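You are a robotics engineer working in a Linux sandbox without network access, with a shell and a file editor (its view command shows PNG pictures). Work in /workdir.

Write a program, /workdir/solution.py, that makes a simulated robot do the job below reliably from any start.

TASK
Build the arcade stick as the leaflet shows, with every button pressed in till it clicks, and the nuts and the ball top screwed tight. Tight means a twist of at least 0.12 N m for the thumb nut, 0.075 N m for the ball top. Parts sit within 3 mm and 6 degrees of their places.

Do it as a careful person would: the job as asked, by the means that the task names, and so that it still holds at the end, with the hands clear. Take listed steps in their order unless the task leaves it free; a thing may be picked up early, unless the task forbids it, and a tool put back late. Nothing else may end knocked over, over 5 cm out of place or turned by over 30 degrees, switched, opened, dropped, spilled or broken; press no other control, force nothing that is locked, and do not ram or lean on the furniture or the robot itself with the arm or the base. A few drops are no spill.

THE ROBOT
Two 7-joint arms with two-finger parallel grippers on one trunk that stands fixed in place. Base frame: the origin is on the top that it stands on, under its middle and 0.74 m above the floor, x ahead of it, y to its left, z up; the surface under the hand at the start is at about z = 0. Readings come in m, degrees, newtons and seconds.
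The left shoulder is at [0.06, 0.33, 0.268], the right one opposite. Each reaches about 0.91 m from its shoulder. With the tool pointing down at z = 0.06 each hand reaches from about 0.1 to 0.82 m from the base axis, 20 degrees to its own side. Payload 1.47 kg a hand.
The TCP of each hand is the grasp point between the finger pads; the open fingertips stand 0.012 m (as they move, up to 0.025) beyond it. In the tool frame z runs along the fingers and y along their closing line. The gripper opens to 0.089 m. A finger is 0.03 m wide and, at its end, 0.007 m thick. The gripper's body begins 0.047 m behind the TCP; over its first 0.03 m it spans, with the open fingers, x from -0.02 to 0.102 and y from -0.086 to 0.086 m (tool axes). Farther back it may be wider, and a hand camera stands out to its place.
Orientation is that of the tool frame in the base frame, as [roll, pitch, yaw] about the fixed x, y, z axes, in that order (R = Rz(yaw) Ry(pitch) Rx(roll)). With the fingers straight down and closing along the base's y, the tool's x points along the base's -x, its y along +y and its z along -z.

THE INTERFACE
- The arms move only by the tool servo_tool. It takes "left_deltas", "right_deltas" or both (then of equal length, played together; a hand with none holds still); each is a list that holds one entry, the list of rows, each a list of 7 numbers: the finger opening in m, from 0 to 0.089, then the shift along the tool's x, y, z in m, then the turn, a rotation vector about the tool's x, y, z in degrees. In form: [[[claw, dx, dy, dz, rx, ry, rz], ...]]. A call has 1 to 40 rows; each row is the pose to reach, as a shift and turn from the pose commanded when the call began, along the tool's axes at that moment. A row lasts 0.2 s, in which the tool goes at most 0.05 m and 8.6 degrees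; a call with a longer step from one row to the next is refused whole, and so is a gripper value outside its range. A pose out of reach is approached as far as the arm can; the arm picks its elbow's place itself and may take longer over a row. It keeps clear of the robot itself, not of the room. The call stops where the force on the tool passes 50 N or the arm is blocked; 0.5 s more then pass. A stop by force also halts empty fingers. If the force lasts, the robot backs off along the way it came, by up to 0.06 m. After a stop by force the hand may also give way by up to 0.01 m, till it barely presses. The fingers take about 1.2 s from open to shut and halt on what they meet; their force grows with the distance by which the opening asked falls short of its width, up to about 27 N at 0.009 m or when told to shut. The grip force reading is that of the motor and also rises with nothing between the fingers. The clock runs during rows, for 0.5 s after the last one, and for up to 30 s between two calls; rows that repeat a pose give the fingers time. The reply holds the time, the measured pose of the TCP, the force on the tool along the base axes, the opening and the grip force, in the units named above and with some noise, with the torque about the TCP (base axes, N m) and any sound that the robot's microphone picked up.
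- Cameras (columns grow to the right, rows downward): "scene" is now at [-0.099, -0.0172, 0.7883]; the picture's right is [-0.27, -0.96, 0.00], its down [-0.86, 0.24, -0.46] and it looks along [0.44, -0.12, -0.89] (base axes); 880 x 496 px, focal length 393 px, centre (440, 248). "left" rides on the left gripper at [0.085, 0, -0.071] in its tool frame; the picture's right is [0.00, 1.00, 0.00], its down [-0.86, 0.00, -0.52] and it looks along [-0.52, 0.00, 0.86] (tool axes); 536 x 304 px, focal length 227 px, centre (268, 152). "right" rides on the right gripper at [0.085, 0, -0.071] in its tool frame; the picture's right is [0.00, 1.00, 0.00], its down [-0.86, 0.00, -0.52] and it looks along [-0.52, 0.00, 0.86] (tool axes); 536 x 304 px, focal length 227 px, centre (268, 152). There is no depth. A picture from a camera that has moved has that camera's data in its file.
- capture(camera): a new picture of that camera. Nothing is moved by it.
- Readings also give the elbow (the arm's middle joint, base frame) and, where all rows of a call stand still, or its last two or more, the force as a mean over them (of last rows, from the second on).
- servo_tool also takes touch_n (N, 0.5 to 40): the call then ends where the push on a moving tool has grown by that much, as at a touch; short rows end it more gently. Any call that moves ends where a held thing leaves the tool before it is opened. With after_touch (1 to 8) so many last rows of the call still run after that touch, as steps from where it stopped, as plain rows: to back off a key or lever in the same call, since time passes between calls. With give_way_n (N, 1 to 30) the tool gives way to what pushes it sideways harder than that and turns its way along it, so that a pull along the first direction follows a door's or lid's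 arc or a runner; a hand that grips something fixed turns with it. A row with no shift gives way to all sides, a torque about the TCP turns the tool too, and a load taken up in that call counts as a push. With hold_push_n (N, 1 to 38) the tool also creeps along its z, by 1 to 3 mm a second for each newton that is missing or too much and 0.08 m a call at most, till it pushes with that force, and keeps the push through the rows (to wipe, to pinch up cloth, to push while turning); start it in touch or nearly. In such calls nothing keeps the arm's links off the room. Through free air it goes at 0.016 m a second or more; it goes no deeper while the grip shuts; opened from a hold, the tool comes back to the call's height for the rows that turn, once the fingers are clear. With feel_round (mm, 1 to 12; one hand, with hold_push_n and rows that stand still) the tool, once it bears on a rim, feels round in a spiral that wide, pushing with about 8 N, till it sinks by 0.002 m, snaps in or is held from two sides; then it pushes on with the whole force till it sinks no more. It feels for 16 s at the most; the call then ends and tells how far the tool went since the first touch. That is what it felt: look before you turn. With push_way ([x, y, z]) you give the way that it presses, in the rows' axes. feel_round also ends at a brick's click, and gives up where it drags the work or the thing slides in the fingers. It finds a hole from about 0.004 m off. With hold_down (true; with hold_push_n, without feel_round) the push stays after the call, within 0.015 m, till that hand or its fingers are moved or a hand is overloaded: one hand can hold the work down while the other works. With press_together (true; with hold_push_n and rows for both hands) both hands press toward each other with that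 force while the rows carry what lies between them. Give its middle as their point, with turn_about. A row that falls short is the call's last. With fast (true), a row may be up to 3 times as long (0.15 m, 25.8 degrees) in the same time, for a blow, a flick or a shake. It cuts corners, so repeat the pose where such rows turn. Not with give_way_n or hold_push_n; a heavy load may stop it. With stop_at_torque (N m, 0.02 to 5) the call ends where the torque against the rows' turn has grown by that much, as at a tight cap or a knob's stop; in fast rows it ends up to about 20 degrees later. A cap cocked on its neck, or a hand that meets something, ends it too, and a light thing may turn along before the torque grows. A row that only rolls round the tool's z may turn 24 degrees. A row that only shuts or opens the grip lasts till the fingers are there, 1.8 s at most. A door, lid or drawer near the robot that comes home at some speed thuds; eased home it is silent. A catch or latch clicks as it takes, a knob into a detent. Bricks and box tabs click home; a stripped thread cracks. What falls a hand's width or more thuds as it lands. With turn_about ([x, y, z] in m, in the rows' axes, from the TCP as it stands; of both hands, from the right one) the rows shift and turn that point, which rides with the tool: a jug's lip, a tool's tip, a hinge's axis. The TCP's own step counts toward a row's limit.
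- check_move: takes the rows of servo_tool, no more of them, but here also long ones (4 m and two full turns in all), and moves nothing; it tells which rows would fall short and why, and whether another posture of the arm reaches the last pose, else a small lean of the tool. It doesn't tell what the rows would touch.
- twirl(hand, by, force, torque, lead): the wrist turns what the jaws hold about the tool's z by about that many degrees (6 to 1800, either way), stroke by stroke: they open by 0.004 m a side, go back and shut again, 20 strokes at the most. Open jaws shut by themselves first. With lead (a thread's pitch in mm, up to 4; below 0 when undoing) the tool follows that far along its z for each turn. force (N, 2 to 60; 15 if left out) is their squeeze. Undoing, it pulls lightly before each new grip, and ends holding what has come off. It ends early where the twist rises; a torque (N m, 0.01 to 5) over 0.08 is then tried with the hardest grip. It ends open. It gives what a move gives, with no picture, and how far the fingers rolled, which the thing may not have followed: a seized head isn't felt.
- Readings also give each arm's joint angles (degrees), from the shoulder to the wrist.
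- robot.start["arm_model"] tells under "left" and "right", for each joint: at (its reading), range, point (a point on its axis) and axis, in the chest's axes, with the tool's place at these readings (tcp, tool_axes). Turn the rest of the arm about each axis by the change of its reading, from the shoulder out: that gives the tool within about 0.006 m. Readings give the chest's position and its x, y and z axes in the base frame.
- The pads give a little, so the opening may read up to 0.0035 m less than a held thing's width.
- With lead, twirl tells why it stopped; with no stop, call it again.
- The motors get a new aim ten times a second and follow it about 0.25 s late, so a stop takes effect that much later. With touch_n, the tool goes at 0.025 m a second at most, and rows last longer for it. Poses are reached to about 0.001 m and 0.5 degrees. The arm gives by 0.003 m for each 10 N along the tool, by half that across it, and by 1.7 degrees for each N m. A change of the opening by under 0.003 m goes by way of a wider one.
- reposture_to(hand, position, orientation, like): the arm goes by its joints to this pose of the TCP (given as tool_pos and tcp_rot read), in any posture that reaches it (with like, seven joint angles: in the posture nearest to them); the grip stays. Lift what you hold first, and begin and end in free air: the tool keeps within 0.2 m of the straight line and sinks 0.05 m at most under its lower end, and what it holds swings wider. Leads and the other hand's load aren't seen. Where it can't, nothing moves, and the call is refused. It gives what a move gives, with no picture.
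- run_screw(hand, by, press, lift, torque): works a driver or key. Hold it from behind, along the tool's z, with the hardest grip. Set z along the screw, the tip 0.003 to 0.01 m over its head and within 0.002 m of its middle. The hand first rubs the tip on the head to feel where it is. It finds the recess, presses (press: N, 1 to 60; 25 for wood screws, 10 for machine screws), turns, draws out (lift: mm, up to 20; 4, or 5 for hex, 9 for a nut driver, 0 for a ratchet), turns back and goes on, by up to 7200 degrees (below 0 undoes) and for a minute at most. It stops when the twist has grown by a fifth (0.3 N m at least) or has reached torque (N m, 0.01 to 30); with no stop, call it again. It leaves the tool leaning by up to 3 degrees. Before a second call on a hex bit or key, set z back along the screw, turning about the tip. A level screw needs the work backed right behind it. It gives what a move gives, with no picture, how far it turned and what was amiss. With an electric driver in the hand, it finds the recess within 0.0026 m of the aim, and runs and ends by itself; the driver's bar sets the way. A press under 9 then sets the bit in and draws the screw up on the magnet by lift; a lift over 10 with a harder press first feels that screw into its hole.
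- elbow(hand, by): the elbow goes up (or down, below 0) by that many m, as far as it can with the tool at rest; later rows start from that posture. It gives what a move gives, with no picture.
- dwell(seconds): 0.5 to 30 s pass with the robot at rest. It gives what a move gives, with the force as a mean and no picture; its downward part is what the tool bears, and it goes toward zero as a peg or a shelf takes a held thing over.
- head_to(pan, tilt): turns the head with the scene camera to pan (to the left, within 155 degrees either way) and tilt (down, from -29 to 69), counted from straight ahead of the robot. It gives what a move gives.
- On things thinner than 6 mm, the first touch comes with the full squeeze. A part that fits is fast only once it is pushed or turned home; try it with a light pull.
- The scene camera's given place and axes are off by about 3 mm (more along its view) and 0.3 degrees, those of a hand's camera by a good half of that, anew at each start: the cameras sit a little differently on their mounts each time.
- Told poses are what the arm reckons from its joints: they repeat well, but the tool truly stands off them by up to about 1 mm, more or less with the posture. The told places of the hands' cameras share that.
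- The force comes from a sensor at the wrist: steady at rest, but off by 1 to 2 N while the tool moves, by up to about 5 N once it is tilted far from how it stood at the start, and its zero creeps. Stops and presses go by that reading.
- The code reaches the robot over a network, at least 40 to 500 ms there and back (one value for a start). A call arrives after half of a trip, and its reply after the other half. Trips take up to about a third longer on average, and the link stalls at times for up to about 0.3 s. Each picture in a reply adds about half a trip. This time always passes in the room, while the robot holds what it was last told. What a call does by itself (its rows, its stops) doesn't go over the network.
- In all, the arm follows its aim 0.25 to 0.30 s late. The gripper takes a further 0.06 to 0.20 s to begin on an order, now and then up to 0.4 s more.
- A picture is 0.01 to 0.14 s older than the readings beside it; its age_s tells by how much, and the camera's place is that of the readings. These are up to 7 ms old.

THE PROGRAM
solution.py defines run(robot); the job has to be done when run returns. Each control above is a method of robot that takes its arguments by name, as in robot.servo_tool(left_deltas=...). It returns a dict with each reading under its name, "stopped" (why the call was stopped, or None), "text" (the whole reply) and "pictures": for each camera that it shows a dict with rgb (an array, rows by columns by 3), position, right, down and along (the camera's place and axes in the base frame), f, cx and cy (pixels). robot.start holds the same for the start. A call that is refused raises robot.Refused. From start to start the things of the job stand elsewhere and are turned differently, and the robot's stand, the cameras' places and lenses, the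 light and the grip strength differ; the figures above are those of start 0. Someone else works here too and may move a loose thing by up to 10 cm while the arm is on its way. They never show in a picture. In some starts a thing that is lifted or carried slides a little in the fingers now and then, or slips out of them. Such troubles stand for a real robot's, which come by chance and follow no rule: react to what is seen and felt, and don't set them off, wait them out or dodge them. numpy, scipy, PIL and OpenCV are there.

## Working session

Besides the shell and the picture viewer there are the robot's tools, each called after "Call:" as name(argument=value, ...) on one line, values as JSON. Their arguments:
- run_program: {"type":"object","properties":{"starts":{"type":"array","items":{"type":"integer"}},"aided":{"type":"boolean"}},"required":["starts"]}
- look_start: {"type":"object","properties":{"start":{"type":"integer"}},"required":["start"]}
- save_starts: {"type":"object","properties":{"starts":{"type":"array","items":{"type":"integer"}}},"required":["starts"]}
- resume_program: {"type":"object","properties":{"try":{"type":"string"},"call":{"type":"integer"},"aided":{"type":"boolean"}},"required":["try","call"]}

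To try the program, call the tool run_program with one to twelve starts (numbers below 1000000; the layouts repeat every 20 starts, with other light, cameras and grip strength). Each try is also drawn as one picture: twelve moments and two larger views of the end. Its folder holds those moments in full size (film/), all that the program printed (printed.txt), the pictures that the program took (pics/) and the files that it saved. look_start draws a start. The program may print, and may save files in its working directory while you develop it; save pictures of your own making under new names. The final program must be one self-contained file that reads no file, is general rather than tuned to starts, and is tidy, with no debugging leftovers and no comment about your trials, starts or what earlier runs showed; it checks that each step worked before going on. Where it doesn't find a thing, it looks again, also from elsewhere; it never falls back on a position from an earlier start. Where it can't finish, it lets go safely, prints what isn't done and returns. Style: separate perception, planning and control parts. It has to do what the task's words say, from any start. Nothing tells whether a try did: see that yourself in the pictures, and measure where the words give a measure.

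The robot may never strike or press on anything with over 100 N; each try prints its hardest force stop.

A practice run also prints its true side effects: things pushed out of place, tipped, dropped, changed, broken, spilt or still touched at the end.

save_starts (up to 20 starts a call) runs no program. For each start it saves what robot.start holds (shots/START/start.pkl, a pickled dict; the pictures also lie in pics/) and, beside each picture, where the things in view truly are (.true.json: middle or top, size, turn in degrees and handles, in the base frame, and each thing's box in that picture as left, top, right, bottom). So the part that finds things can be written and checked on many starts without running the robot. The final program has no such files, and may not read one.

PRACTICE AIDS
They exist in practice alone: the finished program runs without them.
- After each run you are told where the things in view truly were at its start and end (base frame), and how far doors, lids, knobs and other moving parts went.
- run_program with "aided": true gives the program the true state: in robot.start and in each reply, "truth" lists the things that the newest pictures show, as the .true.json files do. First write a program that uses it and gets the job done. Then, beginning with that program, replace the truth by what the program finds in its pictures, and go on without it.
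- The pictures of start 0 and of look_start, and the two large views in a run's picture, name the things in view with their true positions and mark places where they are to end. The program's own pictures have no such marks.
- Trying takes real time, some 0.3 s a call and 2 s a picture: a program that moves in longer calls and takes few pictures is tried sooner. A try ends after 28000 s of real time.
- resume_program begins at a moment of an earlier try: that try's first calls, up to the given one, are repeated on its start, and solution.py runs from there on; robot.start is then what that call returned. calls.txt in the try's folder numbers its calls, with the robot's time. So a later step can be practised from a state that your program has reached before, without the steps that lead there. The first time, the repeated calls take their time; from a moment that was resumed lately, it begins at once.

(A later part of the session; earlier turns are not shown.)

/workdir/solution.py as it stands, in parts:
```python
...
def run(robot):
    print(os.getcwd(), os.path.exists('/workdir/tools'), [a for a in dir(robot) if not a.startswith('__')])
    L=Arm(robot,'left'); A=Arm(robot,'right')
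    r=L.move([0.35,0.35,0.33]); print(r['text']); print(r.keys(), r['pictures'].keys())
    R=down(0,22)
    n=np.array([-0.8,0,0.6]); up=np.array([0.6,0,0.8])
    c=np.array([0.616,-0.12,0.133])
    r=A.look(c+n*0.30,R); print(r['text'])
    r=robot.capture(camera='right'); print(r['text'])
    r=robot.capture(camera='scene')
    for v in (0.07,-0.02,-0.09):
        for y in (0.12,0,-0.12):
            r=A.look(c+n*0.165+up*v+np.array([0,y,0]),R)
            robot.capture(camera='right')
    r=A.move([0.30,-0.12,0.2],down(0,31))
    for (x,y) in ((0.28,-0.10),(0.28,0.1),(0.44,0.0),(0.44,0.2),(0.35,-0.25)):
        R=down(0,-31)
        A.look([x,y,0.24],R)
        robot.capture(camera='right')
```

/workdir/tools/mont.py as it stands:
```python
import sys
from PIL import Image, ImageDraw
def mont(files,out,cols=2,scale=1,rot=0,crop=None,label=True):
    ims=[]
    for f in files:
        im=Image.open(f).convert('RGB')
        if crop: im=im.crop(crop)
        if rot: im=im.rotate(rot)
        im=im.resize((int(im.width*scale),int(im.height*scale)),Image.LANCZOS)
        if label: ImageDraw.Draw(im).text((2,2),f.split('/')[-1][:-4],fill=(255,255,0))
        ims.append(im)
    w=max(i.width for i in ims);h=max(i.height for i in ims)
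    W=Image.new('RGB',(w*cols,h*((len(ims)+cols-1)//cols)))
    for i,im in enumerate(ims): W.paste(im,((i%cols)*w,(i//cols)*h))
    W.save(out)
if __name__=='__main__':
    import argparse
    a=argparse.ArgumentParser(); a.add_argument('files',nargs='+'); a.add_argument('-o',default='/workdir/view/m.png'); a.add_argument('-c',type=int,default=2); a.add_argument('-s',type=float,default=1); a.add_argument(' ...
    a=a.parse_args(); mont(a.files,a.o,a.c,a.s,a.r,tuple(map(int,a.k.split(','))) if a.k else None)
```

View /workdir/view/m.png

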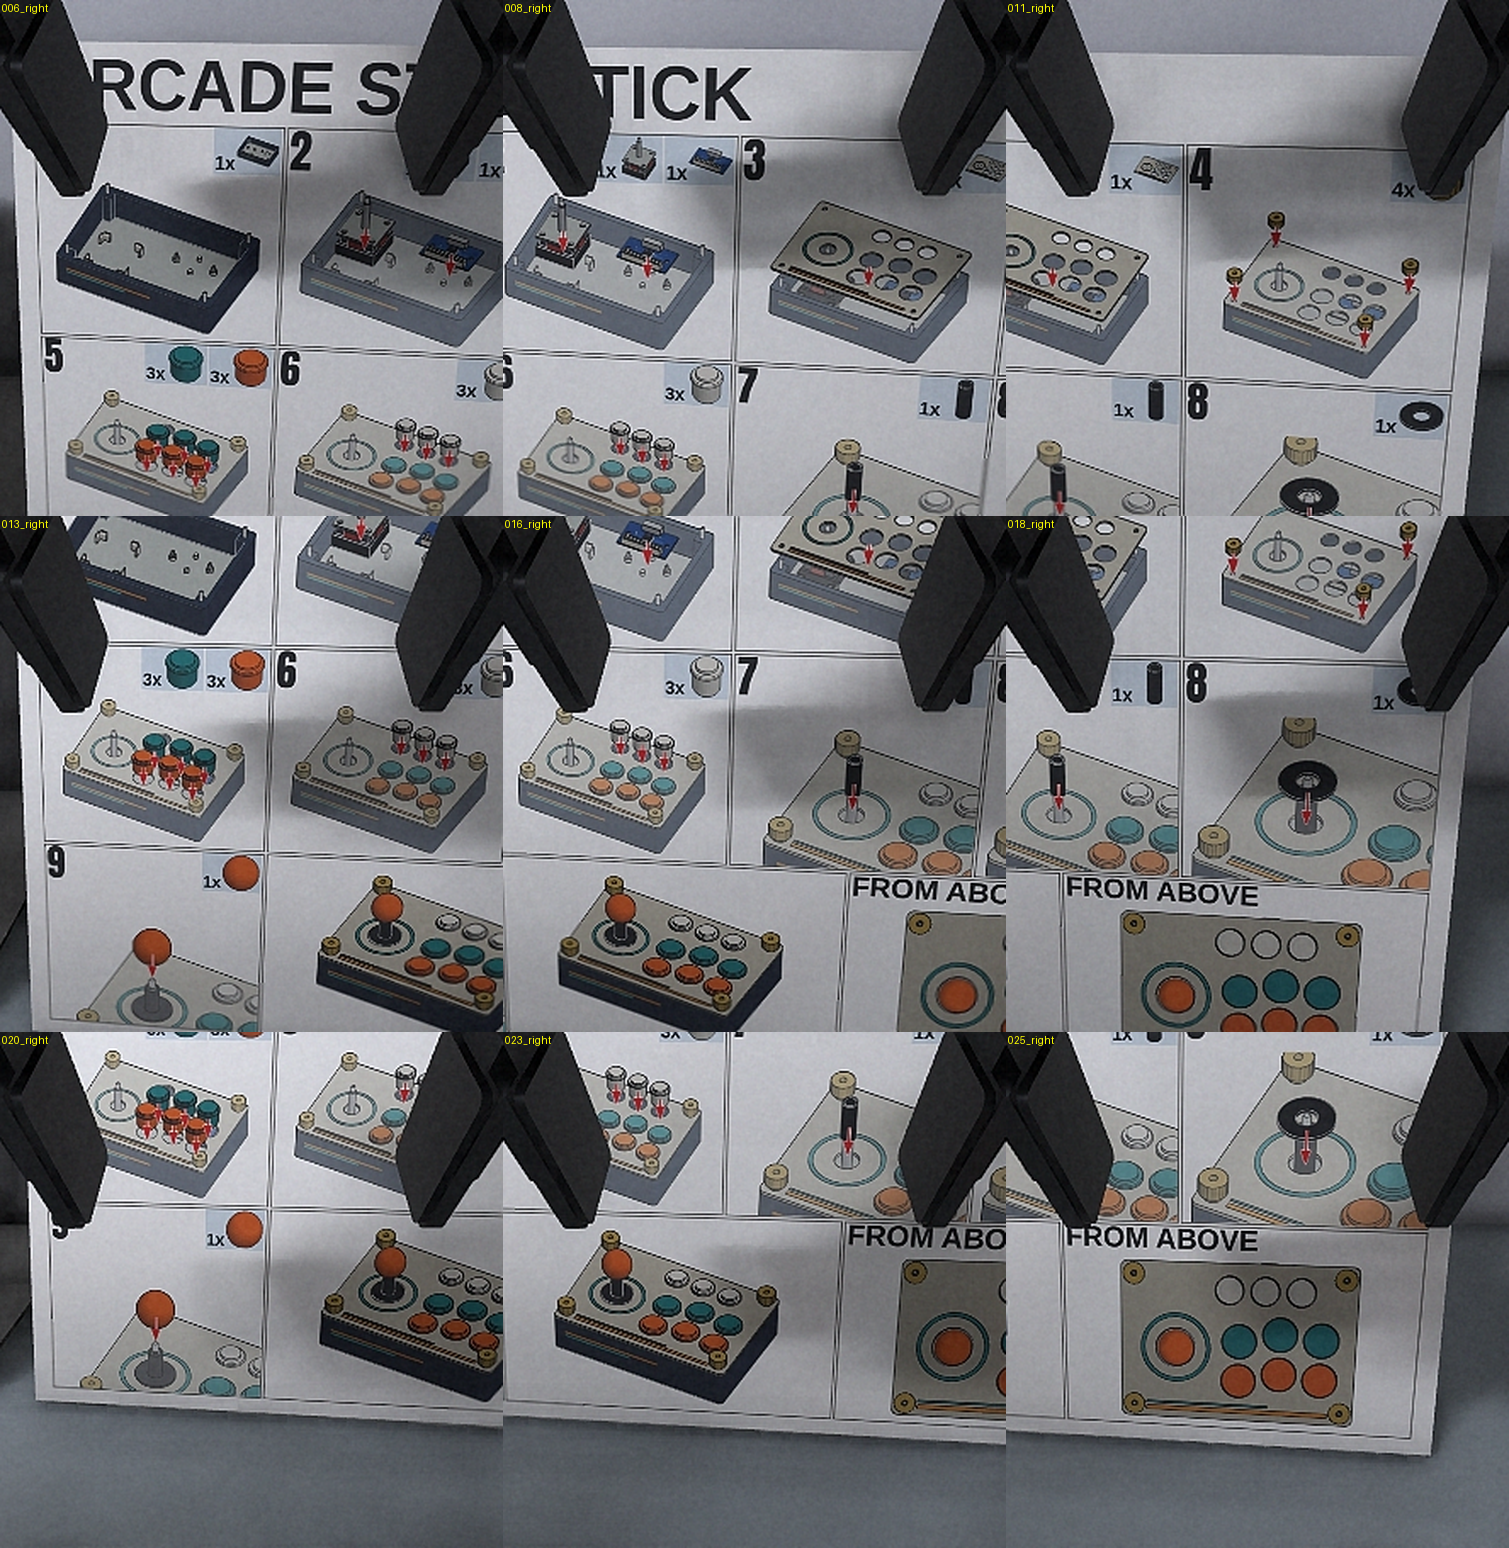

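```bash
cd /workdir; P=runs/003_start0/pics; python3 tools/mont.py $P/029_right.png $P/031_right.png $P/033_right.png $P/036_right.png -c 2 -s 1.5 -r 180; python3 tools/mont.py $P/008_right.png -c 1 -s 7 -k 290,140,416,240 -r 180 -o view/m2.png
```

```text
(no output)
```

View /workdir/view/m.png

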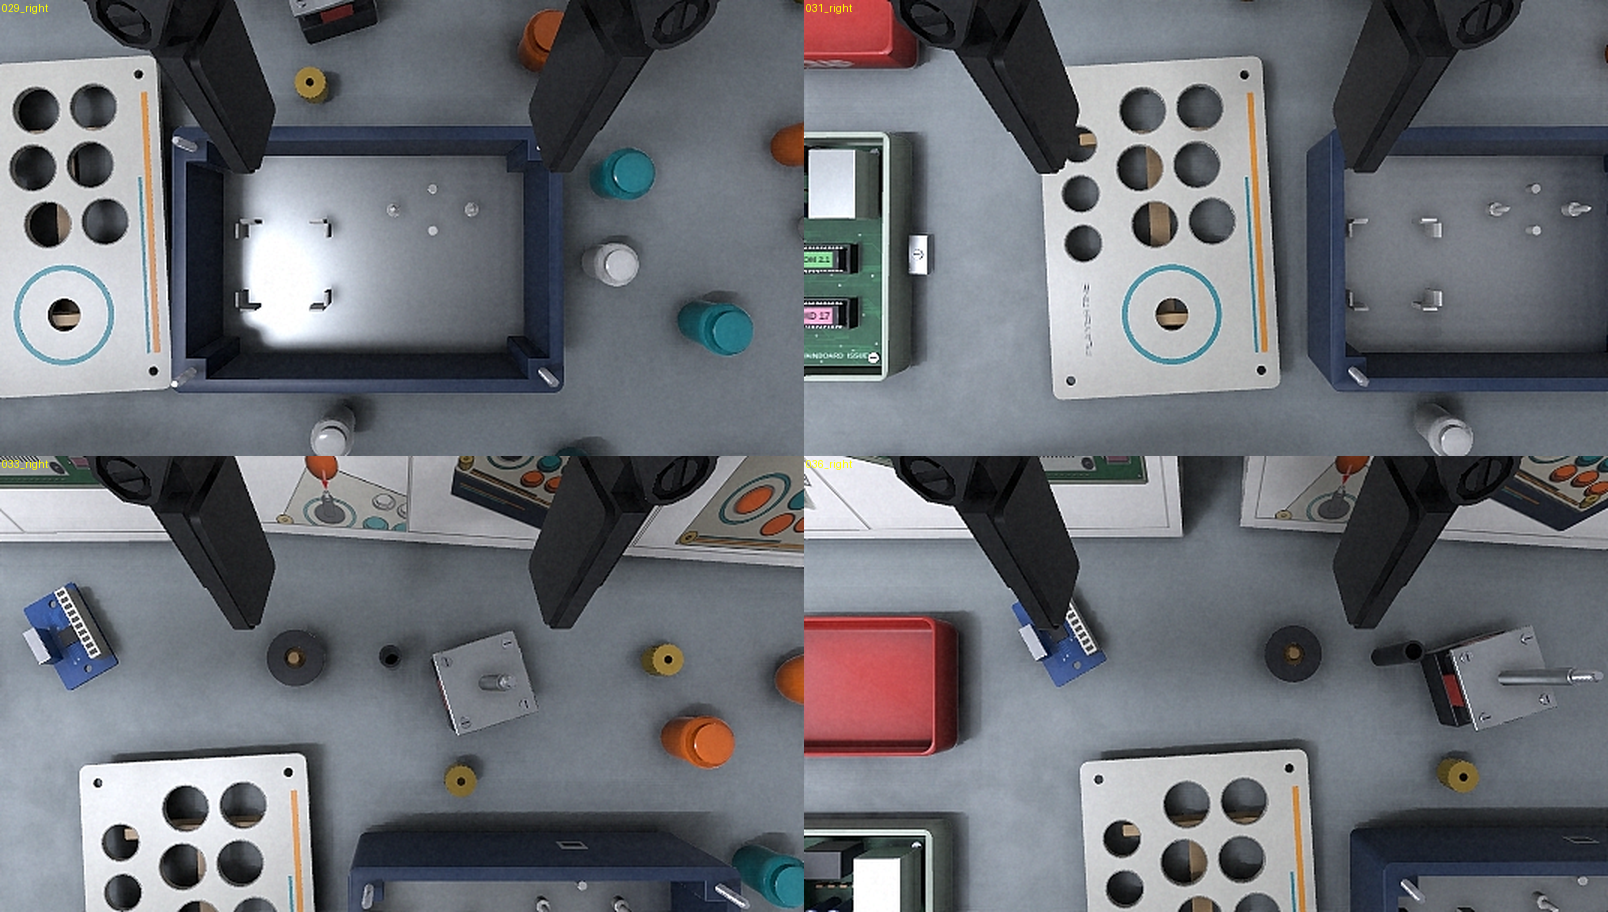

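View /workdir/view/m2.png

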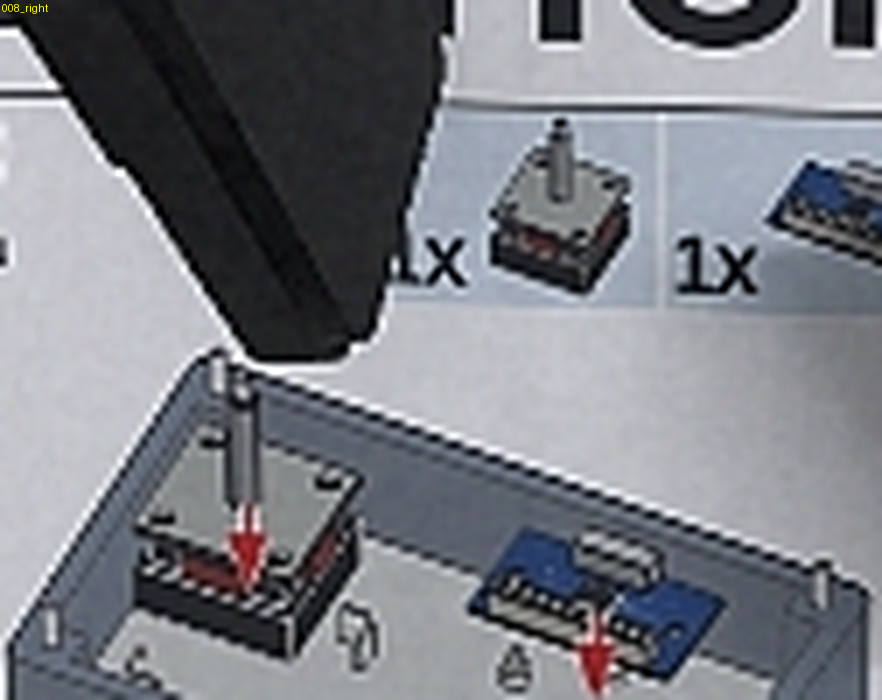

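```bash
cd /workdir; cat > tools/common.py <<'EOF'
import json, pickle, glob, numpy as np, cv2
from PIL import Image
def loadpic(f):
    f=f[:-4] if f.endswith('.png') else f
    d=json.load(open(f+'.json')); d={k:(np.array(v) if isinstance(v,list) else v) for k,v in d.items()}
    d['rgb']=np.array(Image.open(f+'.png').convert('RGB')); return d
def proj(p,X):
    d=np.asarray(X,float)-p['position']; z=d@p['along']
    return np.stack([p['cx']+p['f']*(d@p['right'])/z, p['cy']+p['f']*(d@p['down'])/z],-1), z
def back(p,u,v,z=0):
    r=p['along']+p['right']*(u-p['cx'])/p['f']+p['down']*(v-p['cy'])/p['f']
    return p['position']+r*(z-p['position'][2])/r[2]
def ortho(p,x0,x1,y0,y1,res,z=0,off=0.5):
    xs=np.arange(x1,x0,-res); ys=np.arange(y1,y0,-res)
    X=np.stack([*np.meshgrid(xs,ys,indexing='ij'),np.full((len(xs),len(ys)),z)],-1)
    uv,d=proj(p,X); uv=uv-off; uv[d<=0]=-10
    return cv2.remap(p['rgb'],uv[...,0].astype('f4'),uv[...,1].astype('f4'),cv2.INTER_CUBIC)
def truth(s):
    seen={}
    for c in ['scene','left','right']:
        for t in json.load(open(f'/workdir/shots/{s}/pics/000_{c}.true.json'))['things']:
            seen[(t['name'],tuple(t['centre']))]=t
    return list(seen.values())
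EOF
cat > /tmp/o.py <<'EOF'
import sys; sys.path.insert(0,'/workdir/tools')
from common import *
ims=[]
for s in range(20):
    p=loadpic(f'shots/{s}/pics/000_scene')
    res=0.004
    im=ortho(p,-0.25,0.85,-1.05,0.55,res).copy()
    f=lambda x,y:(int((0.55-y)/res),int((0.85-x)/res))
    for y in (-0.5,-0.75,-1): cv2.line(im,f(-0.25,y),f(-0.2,y),(255,255,0)); cv2.line(im,f(0.8,y),f(0.85,y),(255,255,0))
    for t in truth(s): cv2.circle(im,f(*t['centre'][:2]),3,(255,0,255))
    cv2.circle(im,f(0.06,-0.33),3,(0,0,255));cv2.circle(im,f(0,0),3,(0,0,255))
    cv2.putText(im,str(s),(3,20),0,0.7,(255,255,0),2)
    ims.append(im)
    d=pickle.load(open(f'shots/{s}/start.pkl','rb'))
    print(s,d['left_tool_pos'],d['right_tool_pos'],d['right_joint angles'],d['head pan, tilt'],np.round(d['pictures']['scene']['position'],3),d['pictures']['scene']['f'],d['pictures']['right']['f'],d['pictures']['left']['f'],d['chest position'][2])
Image.fromarray(np.vstack([np.hstack(ims[i*4:i*4+4]) for i in range(5)])).save('view/m.png')
EOF
python3 /tmp/o.py
```

```text
0 [0.3829, 0.0813, 0.3369] [0.3847, -0.2569, 0.2926] [18.8, -28.6, -4.9, 133.0, -2.4, 75.6, -164.9] [-15.8, 62.8] [-0.099 -0.017  0.788] 392.7 226.9 226.9 0.2679
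1 [0.4594, -0.0536, 0.2284] [0.39, -0.4529, 0.283] [-59.4, -29.7, 31.8, 131.1, 15.6, 75.3, 144.8] [-22.3, 64.6] [-0.103 -0.023  0.786] 385.0 226.9 226.9 0.2679
2 [0.4599, -0.0509, 0.2283] [0.066, -0.6237, 0.3219] [-84.9, -36.5, -2.8, 133.7, -1.7, 82.8, 93.1] [-67.0, 62.2] [-0.135 -0.059  0.789] 341.1 226.9 226.9 0.268
3 [0.3897, -0.0437, 0.2836] [0.0664, -0.624, 0.3248] [-81.5, -36.6, -5.2, 133.1, -3.1, 83.3, 94.6] [-39.4, 61.6] [-0.11  -0.041  0.79 ] 308.2 226.9 226.9 0.268
4 [0.3874, -0.0565, 0.3381] [0.1533, -0.6088, 0.3366] [-64.8, -36.3, -4.7, 131.0, -2.8, 85.1, 111.5] [-30.5, 62.0] [-0.104 -0.033  0.789] 407.5 226.9 226.9 0.2681
5 [0.4618, -0.0281, 0.2956] [0.1528, -0.6086, 0.3437] [-64.8, -36.0, -4.7, 129.7, -2.8, 86.3, 111.6] [-29.7, 62.3] [-0.104 -0.032  0.789] 379.3 226.9 226.9 0.2679
6 [0.3861, -0.0642, 0.3088] [0.0663, -0.6236, 0.3447] [-82.0, -36.0, -4.7, 129.5, -2.8, 86.4, 94.4] [-32.0, 60.0] [-0.103 -0.035  0.792] 344.7 226.9 226.9 0.2681
7 [0.4576, -0.0688, 0.228] [0.3704, -0.4572, 0.3583] [-58.3, -31.4, 25.9, 121.0, 13.2, 87.8, 143.7] [-28.9, 65.8] [-0.108 -0.029  0.785] 391.9 226.9 226.9 0.268
8 [0.3851, -0.0716, 0.336] [0.3912, -0.5004, 0.306] [-58.7, -23.5, 26.1, 124.6, 10.3, 77.0, 143.0] [-18.4, 62.9] [-0.1   -0.02   0.788] 371.4 226.9 226.9 0.2681
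9 [0.3864, -0.0629, 0.3326] [0.0662, -0.6233, 0.303] [-84.0, -36.9, -3.6, 137.0, -2.2, 79.9, 93.5] [-32.5, 61.2] [-0.105 -0.035  0.79 ] 347.5 226.9 226.9 0.268
10 [0.3876, -0.057, 0.3272] [0.0663, -0.6237, 0.2979] [-82.3, -36.9, -4.9, 137.8, -3.0, 79.1, 94.4] [-38.8, 59.7] [-0.108 -0.042  0.792] 344.6 226.9 226.9 0.2682
11 [0.5063, -0.0134, 0.2909] [0.0663, -0.6237, 0.3132] [-82.4, -36.7, -4.6, 135.1, -2.8, 81.6, 94.3] [-36.7, 60.9] [-0.107 -0.039  0.79 ] 391.2 226.9 226.9 0.2681
12 [0.4629, -0.0177, 0.2887] [0.3762, -0.3787, 0.3213] [-48.5, -36.8, 28.8, 129.5, 16.8, 84.2, 153.6] [-13.1, 63.9] [-0.1   -0.014  0.787] 369.6 226.9 226.9 0.268
13 [0.3861, -0.06, 0.3277] [0.1526, -0.6084, 0.2725] [-75.0, -36.8, 2.6, 141.9, 1.7, 74.9, 106.7] [-28.0, 59.3] [-0.1   -0.032  0.792] 372.0 226.9 226.9 0.268
14 [0.4617, -0.0226, 0.3422] [0.3421, -0.3717, 0.291] [-69.3, -56.2, 39.4, 137.7, 31.9, 91.2, 135.9] [-14.3, 63.4] [-0.099 -0.016  0.788] 303.4 226.9 226.9 0.2681
15 [0.3893, -0.04, 0.322] [0.0663, -0.6237, 0.3211] [-84.8, -36.5, -2.9, 133.8, -1.7, 82.6, 93.1] [-39.8, 56.5] [-0.106 -0.045  0.796] 379.5 226.9 226.9 0.2681
16 [0.4566, -0.0762, 0.228] [0.1523, -0.6093, 0.2877] [-67.6, -36.8, -3.0, 139.5, -2.0, 77.3, 110.3] [-50.0, 64.2] [-0.12  -0.047  0.787] 387.0 226.9 226.9 0.2679
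17 [0.4621, -0.0234, 0.3372] [0.3999, -0.5009, 0.2715] [-69.7, -24.1, 36.9, 128.2, 14.9, 71.9, 140.0] [-6.5, 64.6] [-0.099 -0.007  0.786] 312.4 226.9 226.9 0.2683
18 [0.4594, -0.058, 0.2507] [0.1527, -0.6088, 0.2578] [-74.6, -36.5, 2.4, 144.2, 1.5, 72.4, 106.9] [-39.7, 61.7] [-0.11  -0.041  0.79 ] 324.0 226.9 226.9 0.2679
19 [0.4629, -0.0147, 0.256] [0.4751, -0.3719, 0.2726] [-59.9, -18.2, 48.2, 121.5, 14.2, 71.3, 162.3] [-15.1, 65.0] [-0.101 -0.016  0.786] 372.6 226.9 226.9 0.2682
```

View /workdir/view/m.png

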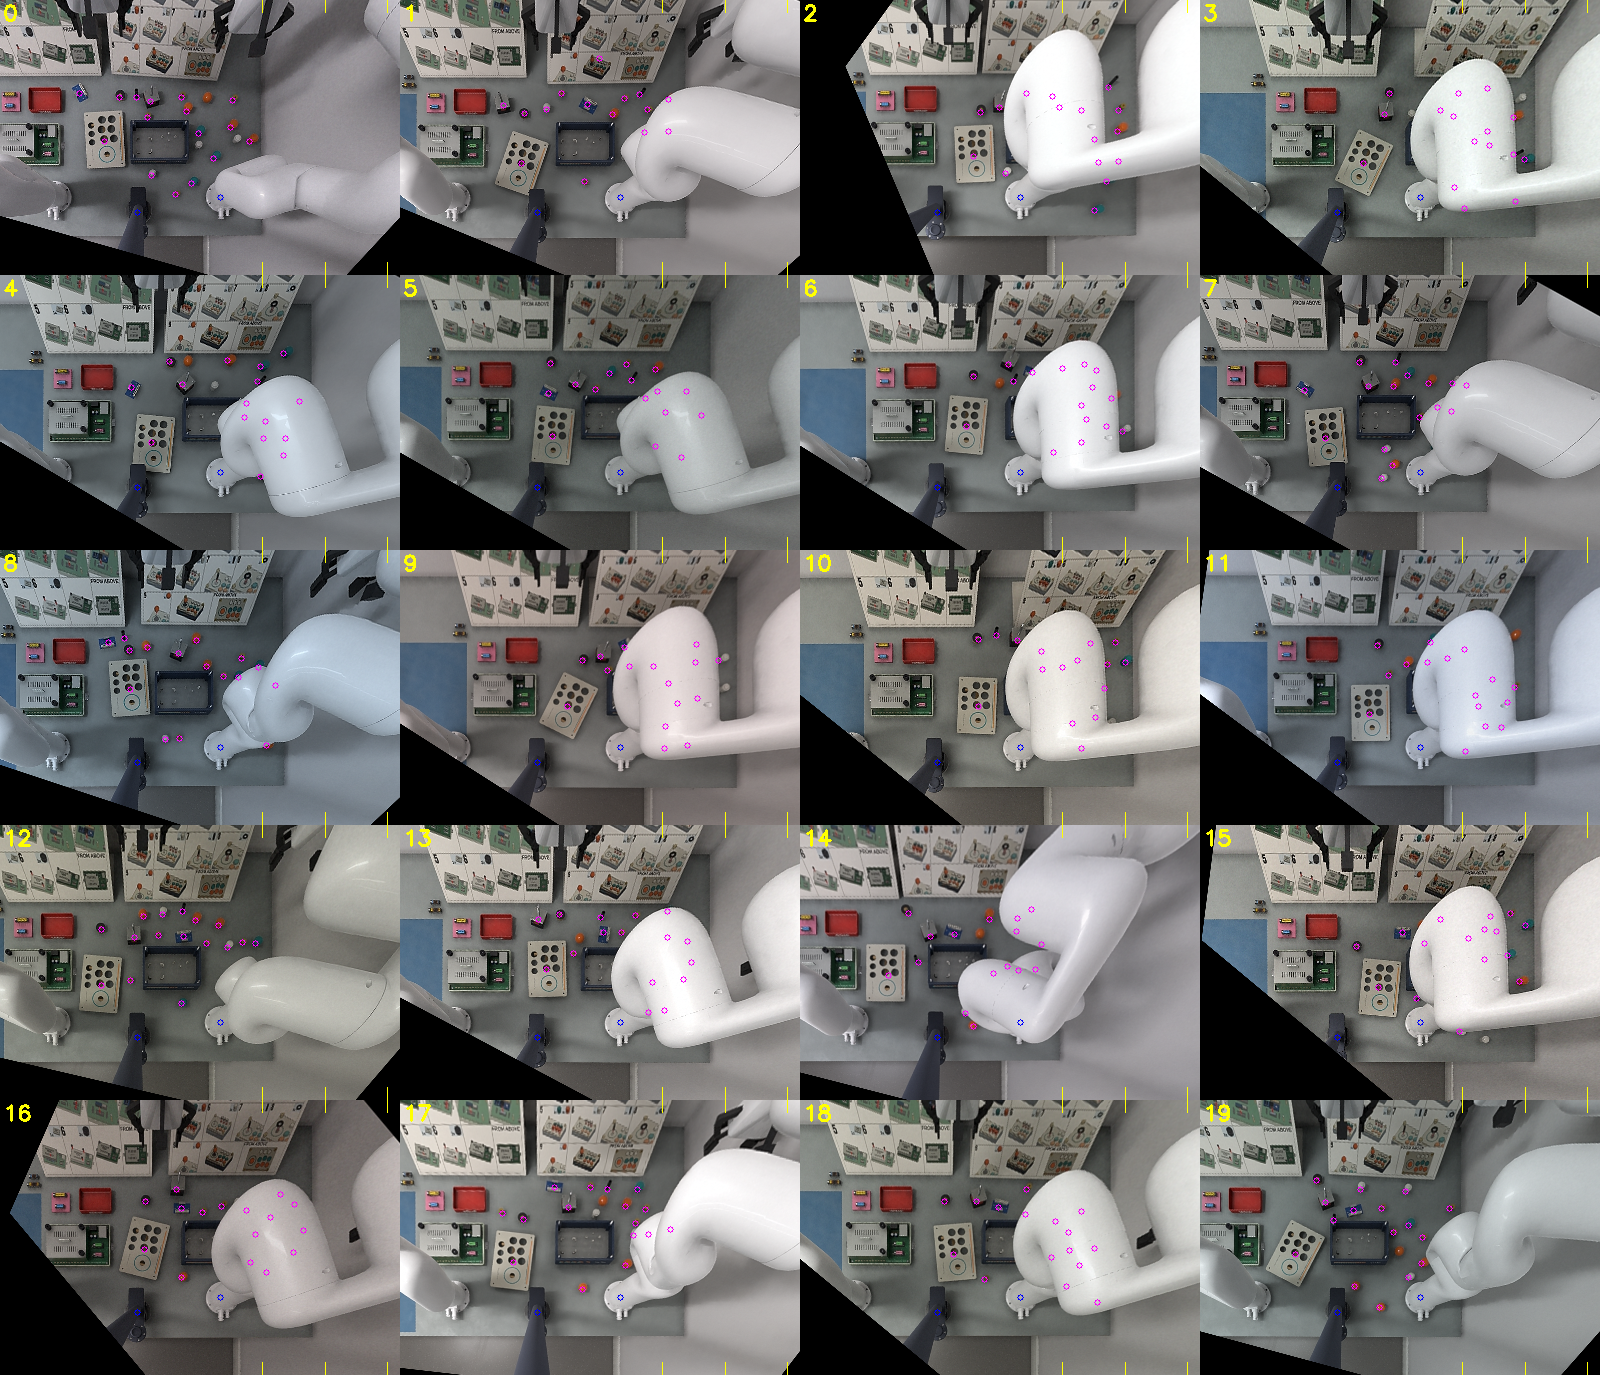

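```bash
cd /workdir
mkdir -p src; cat > src/kin.py <<'EOF'
import numpy as np
from scipy.spatial.transform import Rotation

UP = np.array([0.0, 0.0, 1.0])

def rot_z(deg):
    a = np.radians(np.asarray(deg, float))
    c, s, o, l = np.cos(a), np.sin(a), np.zeros_like(a), np.ones_like(a)
    return np.stack([c, -s, o, s, c, o, o, o, l], -1).reshape(a.shape + (3, 3))

def rot_y(deg):
    a = np.radians(np.asarray(deg, float))
    c, s, o, l = np.cos(a), np.sin(a), np.zeros_like(a), np.ones_like(a)
    return np.stack([c, o, s, o, l, o, -s, o, c], -1).reshape(a.shape + (3, 3))

def wrap(deg):
    return (np.asarray(deg) + 180.0) % 360.0 - 180.0

def unit(v):
    return v / np.linalg.norm(v, axis=-1, keepdims=True)

def tool_down(yaw=0.0, pitch=0.0):
    """Fingers down; the hand camera looks toward the heading yaw; pitch swings the fingertips that way."""
    return rot_z(yaw) @ rot_y(-pitch) @ np.diag([-1.0, 1.0, -1.0])

class Kinematics:
    UPPER = np.array([0.0525, 0.0, 0.293])
    FORE = np.array([-0.0775, 0.0, 0.3425])
    HAND = np.array([-0.076, 0.0, 0.247])

    def __init__(self, model, chest):
        self.shoulder = np.array(model['point'][0]) + chest
        odd = np.sign(model['axis'][0][2])
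        self.sign = np.array([odd, 1, odd, 1, odd, 1, odd])
        self.low, self.high = np.array(model['range']).T

    def frames(self, q):
        a = np.asarray(q, float) * self.sign
        R = [rot_z(a[..., 0])]
        for j in range(1, 7):
            R.append(R[-1] @ (rot_y(a[..., j]) if j % 2 else rot_z(a[..., j] + (180 if j == 6 else 0))))
        s = np.broadcast_to(self.shoulder, a.shape[:-1] + (3,))
        e = s + R[2] @ self.UPPER
        w = e + R[3] @ self.FORE
        return R, [s, s, e, e, w, w, w + R[5] @ self.HAND]

    def tool(self, q):
        R, p = self.frames(q)
        return p[6], R[6]

    def postures(self, p, R, step=6.0, margin=4.0):
        """All joint vectors (sampled along the arm's free motion) that put the tool at p, R."""
        psi = np.radians(np.arange(0, 360, step))[:, None]
        z = R[:, 2]
        x6 = np.cos(psi) * R[:, 0] + np.sin(psi) * R[:, 1]
        sw = p - self.HAND[2] * z - self.HAND[0] * x6 - self.shoulder
        dist = np.linalg.norm(sw, axis=1)
        l1, l2 = np.linalg.norm(self.UPPER), np.linalg.norm(self.FORE)
        with np.errstate(invalid='ignore'):
            bend = np.arccos((dist ** 2 - l1 ** 2 - l2 ** 2) / (2 * l1 * l2))
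            q4 = np.degrees(bend + np.arctan2(*self.UPPER[::2]) - np.arctan2(*self.FORE[::2]))
            local = self.UPPER @ rot_y(q4) + self.FORE
            a, b = sw @ z, np.sum(sw * x6, 1)
            spread = np.arccos(local[:, 2] / np.hypot(a, b))
        out = []
        for side in (1, -1):
            t = (np.arctan2(b, a) + side * spread)[:, None]
            f = np.cos(t) * z + np.sin(t) * x6
            x4 = unit(sw - local[:, 2:] * f) * np.sign(local[:, :1])
            R4 = np.stack([x4, np.cross(f, x4), f], -1)
            R3 = R4 @ rot_y(-q4)
            y6 = np.cross(z, x6)
            q5 = np.degrees(np.arctan2(-np.sum(y6 * x4, 1), np.sum(y6 * R4[..., 1], 1)))
            q6 = -np.degrees(t[:, 0])
            q7 = -np.degrees(psi[:, 0]) - 180
            for lean in (1, -1):
                q2 = lean * np.degrees(np.arccos(np.clip(R3[:, 2, 2], -1, 1)))
                q1 = np.degrees(np.arctan2(lean * R3[:, 1, 2], lean * R3[:, 0, 2]))
                q3 = np.degrees(np.arctan2(lean * R3[:, 2, 1], -lean * R3[:, 2, 0]))
                out.append(np.stack([q1, q2, q3, q4 - 1e-9, q5, q6, q7], 1))
        q = np.concatenate(out)
        q = q[np.isfinite(q).all(1)] * self.sign
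        q[:, [0, 2, 4, 5, 6]] = wrap(q[:, [0, 2, 4, 5, 6]])
        return q[((q > self.low + margin) & (q < self.high - margin)).all(1)]
EOF
cat > /tmp/t.py <<'EOF'
import sys,pickle,time; sys.path.insert(0,'/workdir/src')
from kin import *
np.set_printoptions(precision=4,suppress=True,linewidth=150)
for s in range(0,20,3):
    d=pickle.load(open(f'shots/{s}/start.pkl','rb'))
    for side in ('left','right'):
        K=Kinematics(d['arm_model'][side],np.array(d['chest position']))
        p,R=K.tool(d[side+'_joint angles'])
        R0=Rotation.from_euler('xyz',d[side+'_tcp_rot'],degrees=True).as_matrix()
        t=time.time();Q=K.postures(p,R);t=time.time()-t
        pp,RR=K.tool(Q)
        print(s,side,(p-d[side+'_tool_pos'])*1000,Rotation.from_matrix(R.T@R0).as_rotvec(degrees=True),len(Q),np.abs(pp-p).max().round(6),np.abs(RR-R).max().round(6),np.abs(Q-d[side+'_joint angles']).max(1).min(),round(t,4))
K=Kinematics(d['arm_model']['right'],np.array(d['chest position']))
Q=K.postures(np.array([0.117,-0.216,0.02]),tool_down(-117),step=15); print(Q.round(0))
EOF
python3 /tmp/t.py
```

```text
0 left [ 0.4609  0.2824 -0.1534] [0.0374 0.0776 0.0285] 45 0.0 0.0 7.803375818534768 0.0008
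0 right [ 0.402   0.4223 -0.1535] [-0.0008  0.0218 -0.0042] 81 0.0 0.0 7.30636246156946 0.0005
3 left [-0.6657 -0.1465 -0.4765] [ 0.0145 -0.1097 -0.076 ] 48 0.0 0.0 16.736746804868364 0.0005
3 right [-0.1276  0.096   0.2132] [0.0051 0.026  0.0781] 82 0.0 0.0 2.915748414187931 0.0004
6 left [-0.5409 -0.2037  0.1655] [-0.041  -0.002  -0.0949] 49 0.0 0.0 32.29004268443888 0.0006
6 right [-0.4144 -0.1666  0.04  ] [-0.015  -0.0329 -0.03  ] 80 0.0 0.0 3.40721006640473 0.0005
9 left [ 0.4066  0.6744 -0.7801] [ 0.066  -0.0354  0.0428] 44 0.0 0.0 31.265198858825737 0.0006
9 right [-0.2788  0.476  -0.4028] [ 0.0466 -0.0078  0.0075] 82 0.0 0.0 5.106829346611477 0.0004
12 left [-0.0406  0.4048 -0.2265] [ 0.0287  0.0426 -0.0561] 39 0.0 0.0 8.71213318582371 0.0006
12 right [-0.2271 -0.1508 -0.3264] [ 0.0227  0.0037 -0.1446] 85 0.0 0.0 4.759317029282869 0.0005
15 left [-0.0098  0.0465  0.4535] [ 0.0311 -0.0261  0.0369] 44 0.0 0.0 14.460707329051274 0.0006
15 right [ 0.0471 -0.2283 -0.068 ] [-0.0661  0.042  -0.0149] 82 0.0 0.0 6.0413012885282455 0.0005
18 left [ 0.0319 -0.1074 -0.2842] [ 0.0011 -0.0423  0.0211] 38 0.0 0.0 13.737829552497363 0.0005
18 right [-0.2663  0.3378 -0.763 ] [ 0.1137 -0.0329 -0.0269] 75 0.0 0.0 2.1917858852722674 0.0005
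[[-148.    8. -154.  168. -170.  -19.  165.]
 [-169.   11. -139.  169. -160.  -20.  150.]
 [ 168.   20. -125.  173. -139.  -25.  120.]
 [ 160.   27. -120.  175. -127.  -30.  105.]
 [ -33.   27.  120.  175.  128.  -30. -105.]
 [ -42.   19.  125.  172.  139.  -24. -120.]
 [ -52.   14.  131.  170.  150.  -22. -135.]
 [ -65.   10.  139.  169.  160.  -20. -150.]
 [ -87.    8.  155.  168.  170.  -19. -165.]
 [  32.   -8.   26.  168. -170.  -19.  165.]
 [  11.  -11.   41.  169. -160.  -20.  150.]
 [  -2.  -14.   50.  170. -149.  -22.  135.]
 [ -12.  -20.   55.  173. -139.  -25.  120.]
 [ -20.  -27.   60.  175. -127.  -30.  105.]
 [ 147.  -27.  -60.  175.  128.  -30. -105.]
 [ 138.  -19.  -55.  172.  139.  -24. -120.]
 [ 128.  -14.  -49.  170.  150.  -22. -135.]
 [ 115.  -10.  -41.  169.  160.  -20. -150.]
 [  93.   -8.  -25.  168.  170.  -19. -165.]]
```

```bash
cd /workdir; cat > tools/dev.py <<'EOF'
import sys, time; sys.path.insert(0,'/workdir/src'); sys.path.insert(0,'/workdir/tools')
import numpy as np
from kin import *
np.set_printoptions(precision=4,suppress=True,linewidth=170)
Rot=Rotation
CAM=np.array([0.085,0,-0.071])
def rmat(rpy): return Rot.from_euler('xyz', rpy, degrees=True).as_matrix()
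import pickle
MODEL=pickle.load(open('/workdir/shots/0/start.pkl','rb'))['arm_model']
class Arm:
    def __init__(s, robot, side):
        s.r=robot; s.side=side; s.sync(robot.start); s.w=min(0.089,robot.start[side+'_width']+0.0003)
        s.K=Kinematics(MODEL[side],np.array([0,0,0.268]))
    def note(s,rep):
        s.rep=rep; s.q=np.array(rep[s.side+'_joint angles']); s.mp=np.array(rep[s.side+'_tool_pos']); s.mR=rmat(rep[s.side+'_tcp_rot']); s.F=np.array(rep[s.side+'_force']); s.T=np.array(rep[s.side+'_wrist_torque'])
    def sync(s, rep):
        s.note(rep); s.p=s.mp.copy(); s.R=s.mR.copy()
    def show(s,tag=''):
        r=s.rep; 
        std=('left_','right_','chest','head','time','left joints','right joints')
        extra=[l for l in r['text'].split('\n') if not l.startswith(std)]
        print(f"[{tag}] t={r['time']} p={s.mp} rot={r[s.side+'_tcp_rot']} F={s.F} T={s.T} w={r[s.side+'_width']} g={r[s.side+'_finger_force']} q={s.q.round(0).astype(int).tolist()}",extra)
    def rows(s,rows,**kw):
        return s.r.servo_tool(**{s.side+'_deltas':[[list(map(float,r)) for r in rows]]}, **kw)
    def move(s, p=None, R=None, w=None, step=0.04, hold=0, **kw):
        R = s.R if R is None else R
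        p = s.p if p is None else np.array(p,float)
        w = s.w if w is None else w
        d=s.R.T@(p-s.p); rv=Rot.from_matrix(s.R.T@R).as_rotvec(degrees=True)
        n=int(max(1,np.ceil(np.linalg.norm(d)/step),np.ceil(np.linalg.norm(rv)/8)))
        rows=[[w,*(d*k/n),*(rv*k/n)] for k in range(1,n+1)]
        rows+=[rows[-1]]*hold
        rep=s.rows(rows,**kw)
        s.w=w
        if rep['stopped'] or 'hold_push_n' in kw or 'give_way_n' in kw: s.sync(rep)
        else: s.p=p; s.R=R; s.note(rep)
        if rep['stopped']: print('STOP',rep['stopped'])
        return rep
    def rel(s,d,**kw): return s.move(s.p+np.array(d),**kw)
    def look(s, cam, R, **kw):
        return s.move(np.array(cam)-R@CAM,R,**kw)
    def jump(s,p,R,like=None):
        if like is None:
            Q=s.K.postures(np.array(p,float),R,step=2)
            like=Q[np.argmin(np.abs(Q[:,2])+np.abs(Q[:,4])+0.1*np.abs(Q[:,0]))]
        rep=s.r.reposture_to(hand=s.side,position=list(map(float,p)),orientation=Rot.from_matrix(R).as_euler('xyz',degrees=True).tolist(),like=list(map(float,like)))
        s.note(rep); s.p=np.array(p,float); s.R=R
        if rep['stopped']: print('STOP',rep['stopped']); s.sync(rep)
        return rep
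    def joints(s,q):
        p,R=s.K.tool(q); return s.jump(p,R,q)
    def pic(s): return s.r.capture(camera=s.side)
EOF
cat > solution.py <<'EOF'
import sys; sys.path.insert(0,'/workdir/tools')
from dev import *
def run(robot):
    L=Arm(robot,'left'); A=Arm(robot,'right')
    t=time.time()
    L.joints([-10,-30,0,125,0,85,0]); L.show('park'); print(time.time()-t); t=time.time()
    A.joints([0,-30,0,125,0,85,0]); A.show('park'); print(time.time()-t); t=time.time()
    robot.capture(camera='scene'); print(time.time()-t); t=time.time()
    A.joints([40,-10,0,115,0,75,40]); A.show('a')
    robot.capture(camera='scene')
    A.jump([0.35,-0.08,0.2],tool_down(180)); A.show('b')
    # left camera looks along -y at the right gripper
    zc=np.array([0,-0.857,-0.516]); xc=np.array([0,-0.516,0.857])
    Rl=np.stack([-xc,np.cross(zc,-xc),zc],1)
    L.jump([0.35,0.08,0.22],Rl); L.show('c')
    robot.capture(camera='scene')
    L.look([0.35,0.10,0.22],Rl); L.show('d')
    L.pic(); A.pic()
    A.move(w=0.0); A.show('shut'); L.pic(); A.pic()
    A.move(R=tool_down(90)); L.pic()
    for w in (0.02,0.035,0.06,0.089):
        A.move(w=w); A.show('w'); L.pic(); A.pic()
    L.rel([0,0.12,0.1]); L.pic()
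    A.move(R=tool_down(180)); L.pic()
    L.joints([-10,-30,0,125,0,85,0]); L.show('park')
    print(time.time()-t)
EOF
```

```text
(no output)
```

Call:
run_program(starts=[4])

```text
start 4: the program ran to its end; ended at 40 s after 33 calls; force stops 0; side effects: none; picture: runs/004_start4/film.png
truly, at the start (base frame, m): encoder board middle [0.4, 0.024, 0.006], turned -28.0 degrees; lever unit middle [0.411, -0.181, 0.042], turned -137.0 degrees; control panel middle [0.178, -0.057, 0.014], turned -5.0 degrees; shaft sleeve middle [0.423, -0.48, 0.019], turned 9.0 degrees; dust washer middle [0.502, -0.126, 0.011], turned 98.0 degrees; thumb nut middle [0.337, -0.436, 0.008], turned 177.0 degrees; thumb nut middle [0.264, -0.511, 0.008], turned -162.0 degrees; thumb nut middle [0.045, -0.493, 0.008], turned 20.0 degrees; thumb nut middle [0.282, -0.426, 0.008], turned 119.0 degrees; orange button middle [0.506, -0.361, 0.014], turned 178.0 degrees; orange button middle [0.194, -0.503, 0.014], turned -121.0 degrees; orange button middle [0.343, -0.647, 0.014], turned 130.0 degrees; teal button middle [0.483, -0.493, 0.014], turned -56.0 degrees; teal button middle [0.537, -0.584, 0.014], turned 57.0 degrees; teal button middle [0.13, -0.584, 0.014], turned 164.0 degrees; white button middle [0.197, -0.593, 0.014], turned -140.0 degrees
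truly, at the end (base frame, m): encoder board middle [0.4, 0.024, 0.006], turned -28.0 degrees; lever unit middle [0.411, -0.181, 0.042], turned -137.0 degrees; control panel middle [0.178, -0.057, 0.014], turned -5.0 degrees; shaft sleeve middle [0.423, -0.48, 0.019], turned 9.0 degrees; dust washer middle [0.502, -0.126, 0.011], turned 98.0 degrees; thumb nut middle [0.337, -0.436, 0.008], turned 177.0 degrees; thumb nut middle [0.264, -0.511, 0.008], turned -162.0 degrees; thumb nut middle [0.045, -0.493, 0.008], turned 20.0 degrees; thumb nut middle [0.282, -0.426, 0.008], turned 119.0 degrees; orange button middle [0.506, -0.361, 0.014], turned 178.0 degrees; orange button middle [0.194, -0.503, 0.014], turned -121.0 degrees; orange button middle [0.343, -0.647, 0.014], turned 130.0 degrees; teal button middle [0.483, -0.493, 0.014], turned -56.0 degrees; teal button middle [0.537, -0.584, 0.014], turned 57.0 degrees; teal button middle [0.13, -0.584, 0.014], turned 164.0 degrees; white button middle [0.197, -0.593, 0.014], turned -140.0 degrees
[park] t=3.4 p=[0.3775 0.3859 0.3484] rot=[-179.9, 0.0, 10.2] F=[ 0.1 -0.1 -0.1] T=[0.02 0.02 0.  ] w=0.0888 g=0.0 q=[-10, -30, 0, 125, 0, 85, 0] []
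3.614983081817627
[park] t=6.5 p=[ 0.3828 -0.3298  0.3483] rot=[179.7, -0.2, 0.0] F=[ 0.  -0.1  0.2] T=[ 0.01  0.   -0.01] w=0.0888 g=0.0 q=[-1, -30, 1, 125, 0, 85, 0] []
3.4743611812591553
1.8243942260742188
[a] t=9.4 p=[ 0.3882 -0.0562  0.3047] rot=[179.9, -0.1, -0.2] F=[-0.1  0.1  0.1] T=[-0.01 -0.03  0.  ] w=0.0888 g=0.1 q=[38, -10, 2, 115, 0, 75, 40] []
[b] t=11.9 p=[ 0.3495 -0.0804  0.2005] rot=[179.9, -0.1, -0.1] F=[-0.1  0.   0.1] T=[ 0.01 -0.02  0.01] w=0.0888 g=0.2 q=[38, -15, 3, 137, 1, 58, 40] []
[c] t=14.3 p=[0.3495 0.0799 0.2192] rot=[-179.7, 59.2, 90.2] F=[-0.5  0.4  0.3] T=[ 0.   -0.05  0.07] w=0.0888 g=0.1 q=[13, -24, 2, 156, 75, 60, 56] []
[d] t=16.0 p=[ 0.3497 -0.0059  0.2555] rot=[-179.8, 59.1, 90.1] F=[-0.6  0.4  0.4] T=[ 0.01 -0.05  0.08] w=0.0888 g=0.1 q=[19, -21, 12, 149, 83, 52, 64] []
[shut] t=18.9 p=[ 0.3505 -0.0798  0.1999] rot=[179.9, -0.1, -0.2] F=[0.  0.1 0.3] T=[-0.01  0.    0.  ] w=0.0 g=16.1 q=[38, -15, 3, 137, 1, 58, 40] []
[w] t=24.5 p=[ 0.3499 -0.0798  0.1997] rot=[179.9, 0.1, -90.1] F=[0.  0.  0.1] T=[ 0.   -0.01  0.  ] w=0.02 g=0.0 q=[26, -15, 14, 137, 4, 58, 127] []
[w] t=26.8 p=[ 0.3498 -0.0798  0.1997] rot=[179.9, 0.1, -90.1] F=[0.  0.2 0.2] T=[-0.02 -0.01  0.  ] w=0.0348 g=0.0 q=[26, -15, 14, 137, 4, 58, 127] []
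[w] t=29.1 p=[ 0.3498 -0.0798  0.1997] rot=[179.9, 0.1, -90.1] F=[0.  0.2 0.1] T=[-0.02 -0.01  0.  ] w=0.0599 g=0.1 q=[26, -15, 14, 137, 4, 58, 127] []
[w] t=31.4 p=[ 0.3499 -0.0798  0.1997] rot=[179.9, 0.1, -90.1] F=[0.1 0.1 0.1] T=[-0.01  0.01  0.  ] w=0.0888 g=0.1 q=[26, -15, 14, 137, 4, 58, 127] []
[park] t=40.0 p=[0.3783 0.3865 0.3482] rot=[-180.0, 0.0, 9.9] F=[ 0.  -0.3 -0.3] T=[ 0.05 -0.01 -0.01] w=0.0888 g=0.1 q=[-10, -30, 0, 125, 0, 85, 0] []
45.8720178604126
```

```bash
cd /workdir; ls runs/004_start4/pics/*.png | xargs -n1 basename | tr '\n' ' '; P=runs/004_start4/pics; python3 tools/mont.py $(ls $P/0[1-9]*_left.png $P/00[1-9]*_left.png 2>/dev/null| sort) -c 3 -s 1.3 -r 180 -k 90,0,446,304
```

```text
000_left.png 000_right.png 000_scene.png 004_scene.png 006_scene.png 009_scene.png 011_left.png 012_right.png 014_left.png 015_right.png 018_left.png 020_left.png 021_right.png 023_left.png 024_right.png 027_left.png 028_right.png 030_left.png 031_right.png 033_left.png 036_left.png 
```

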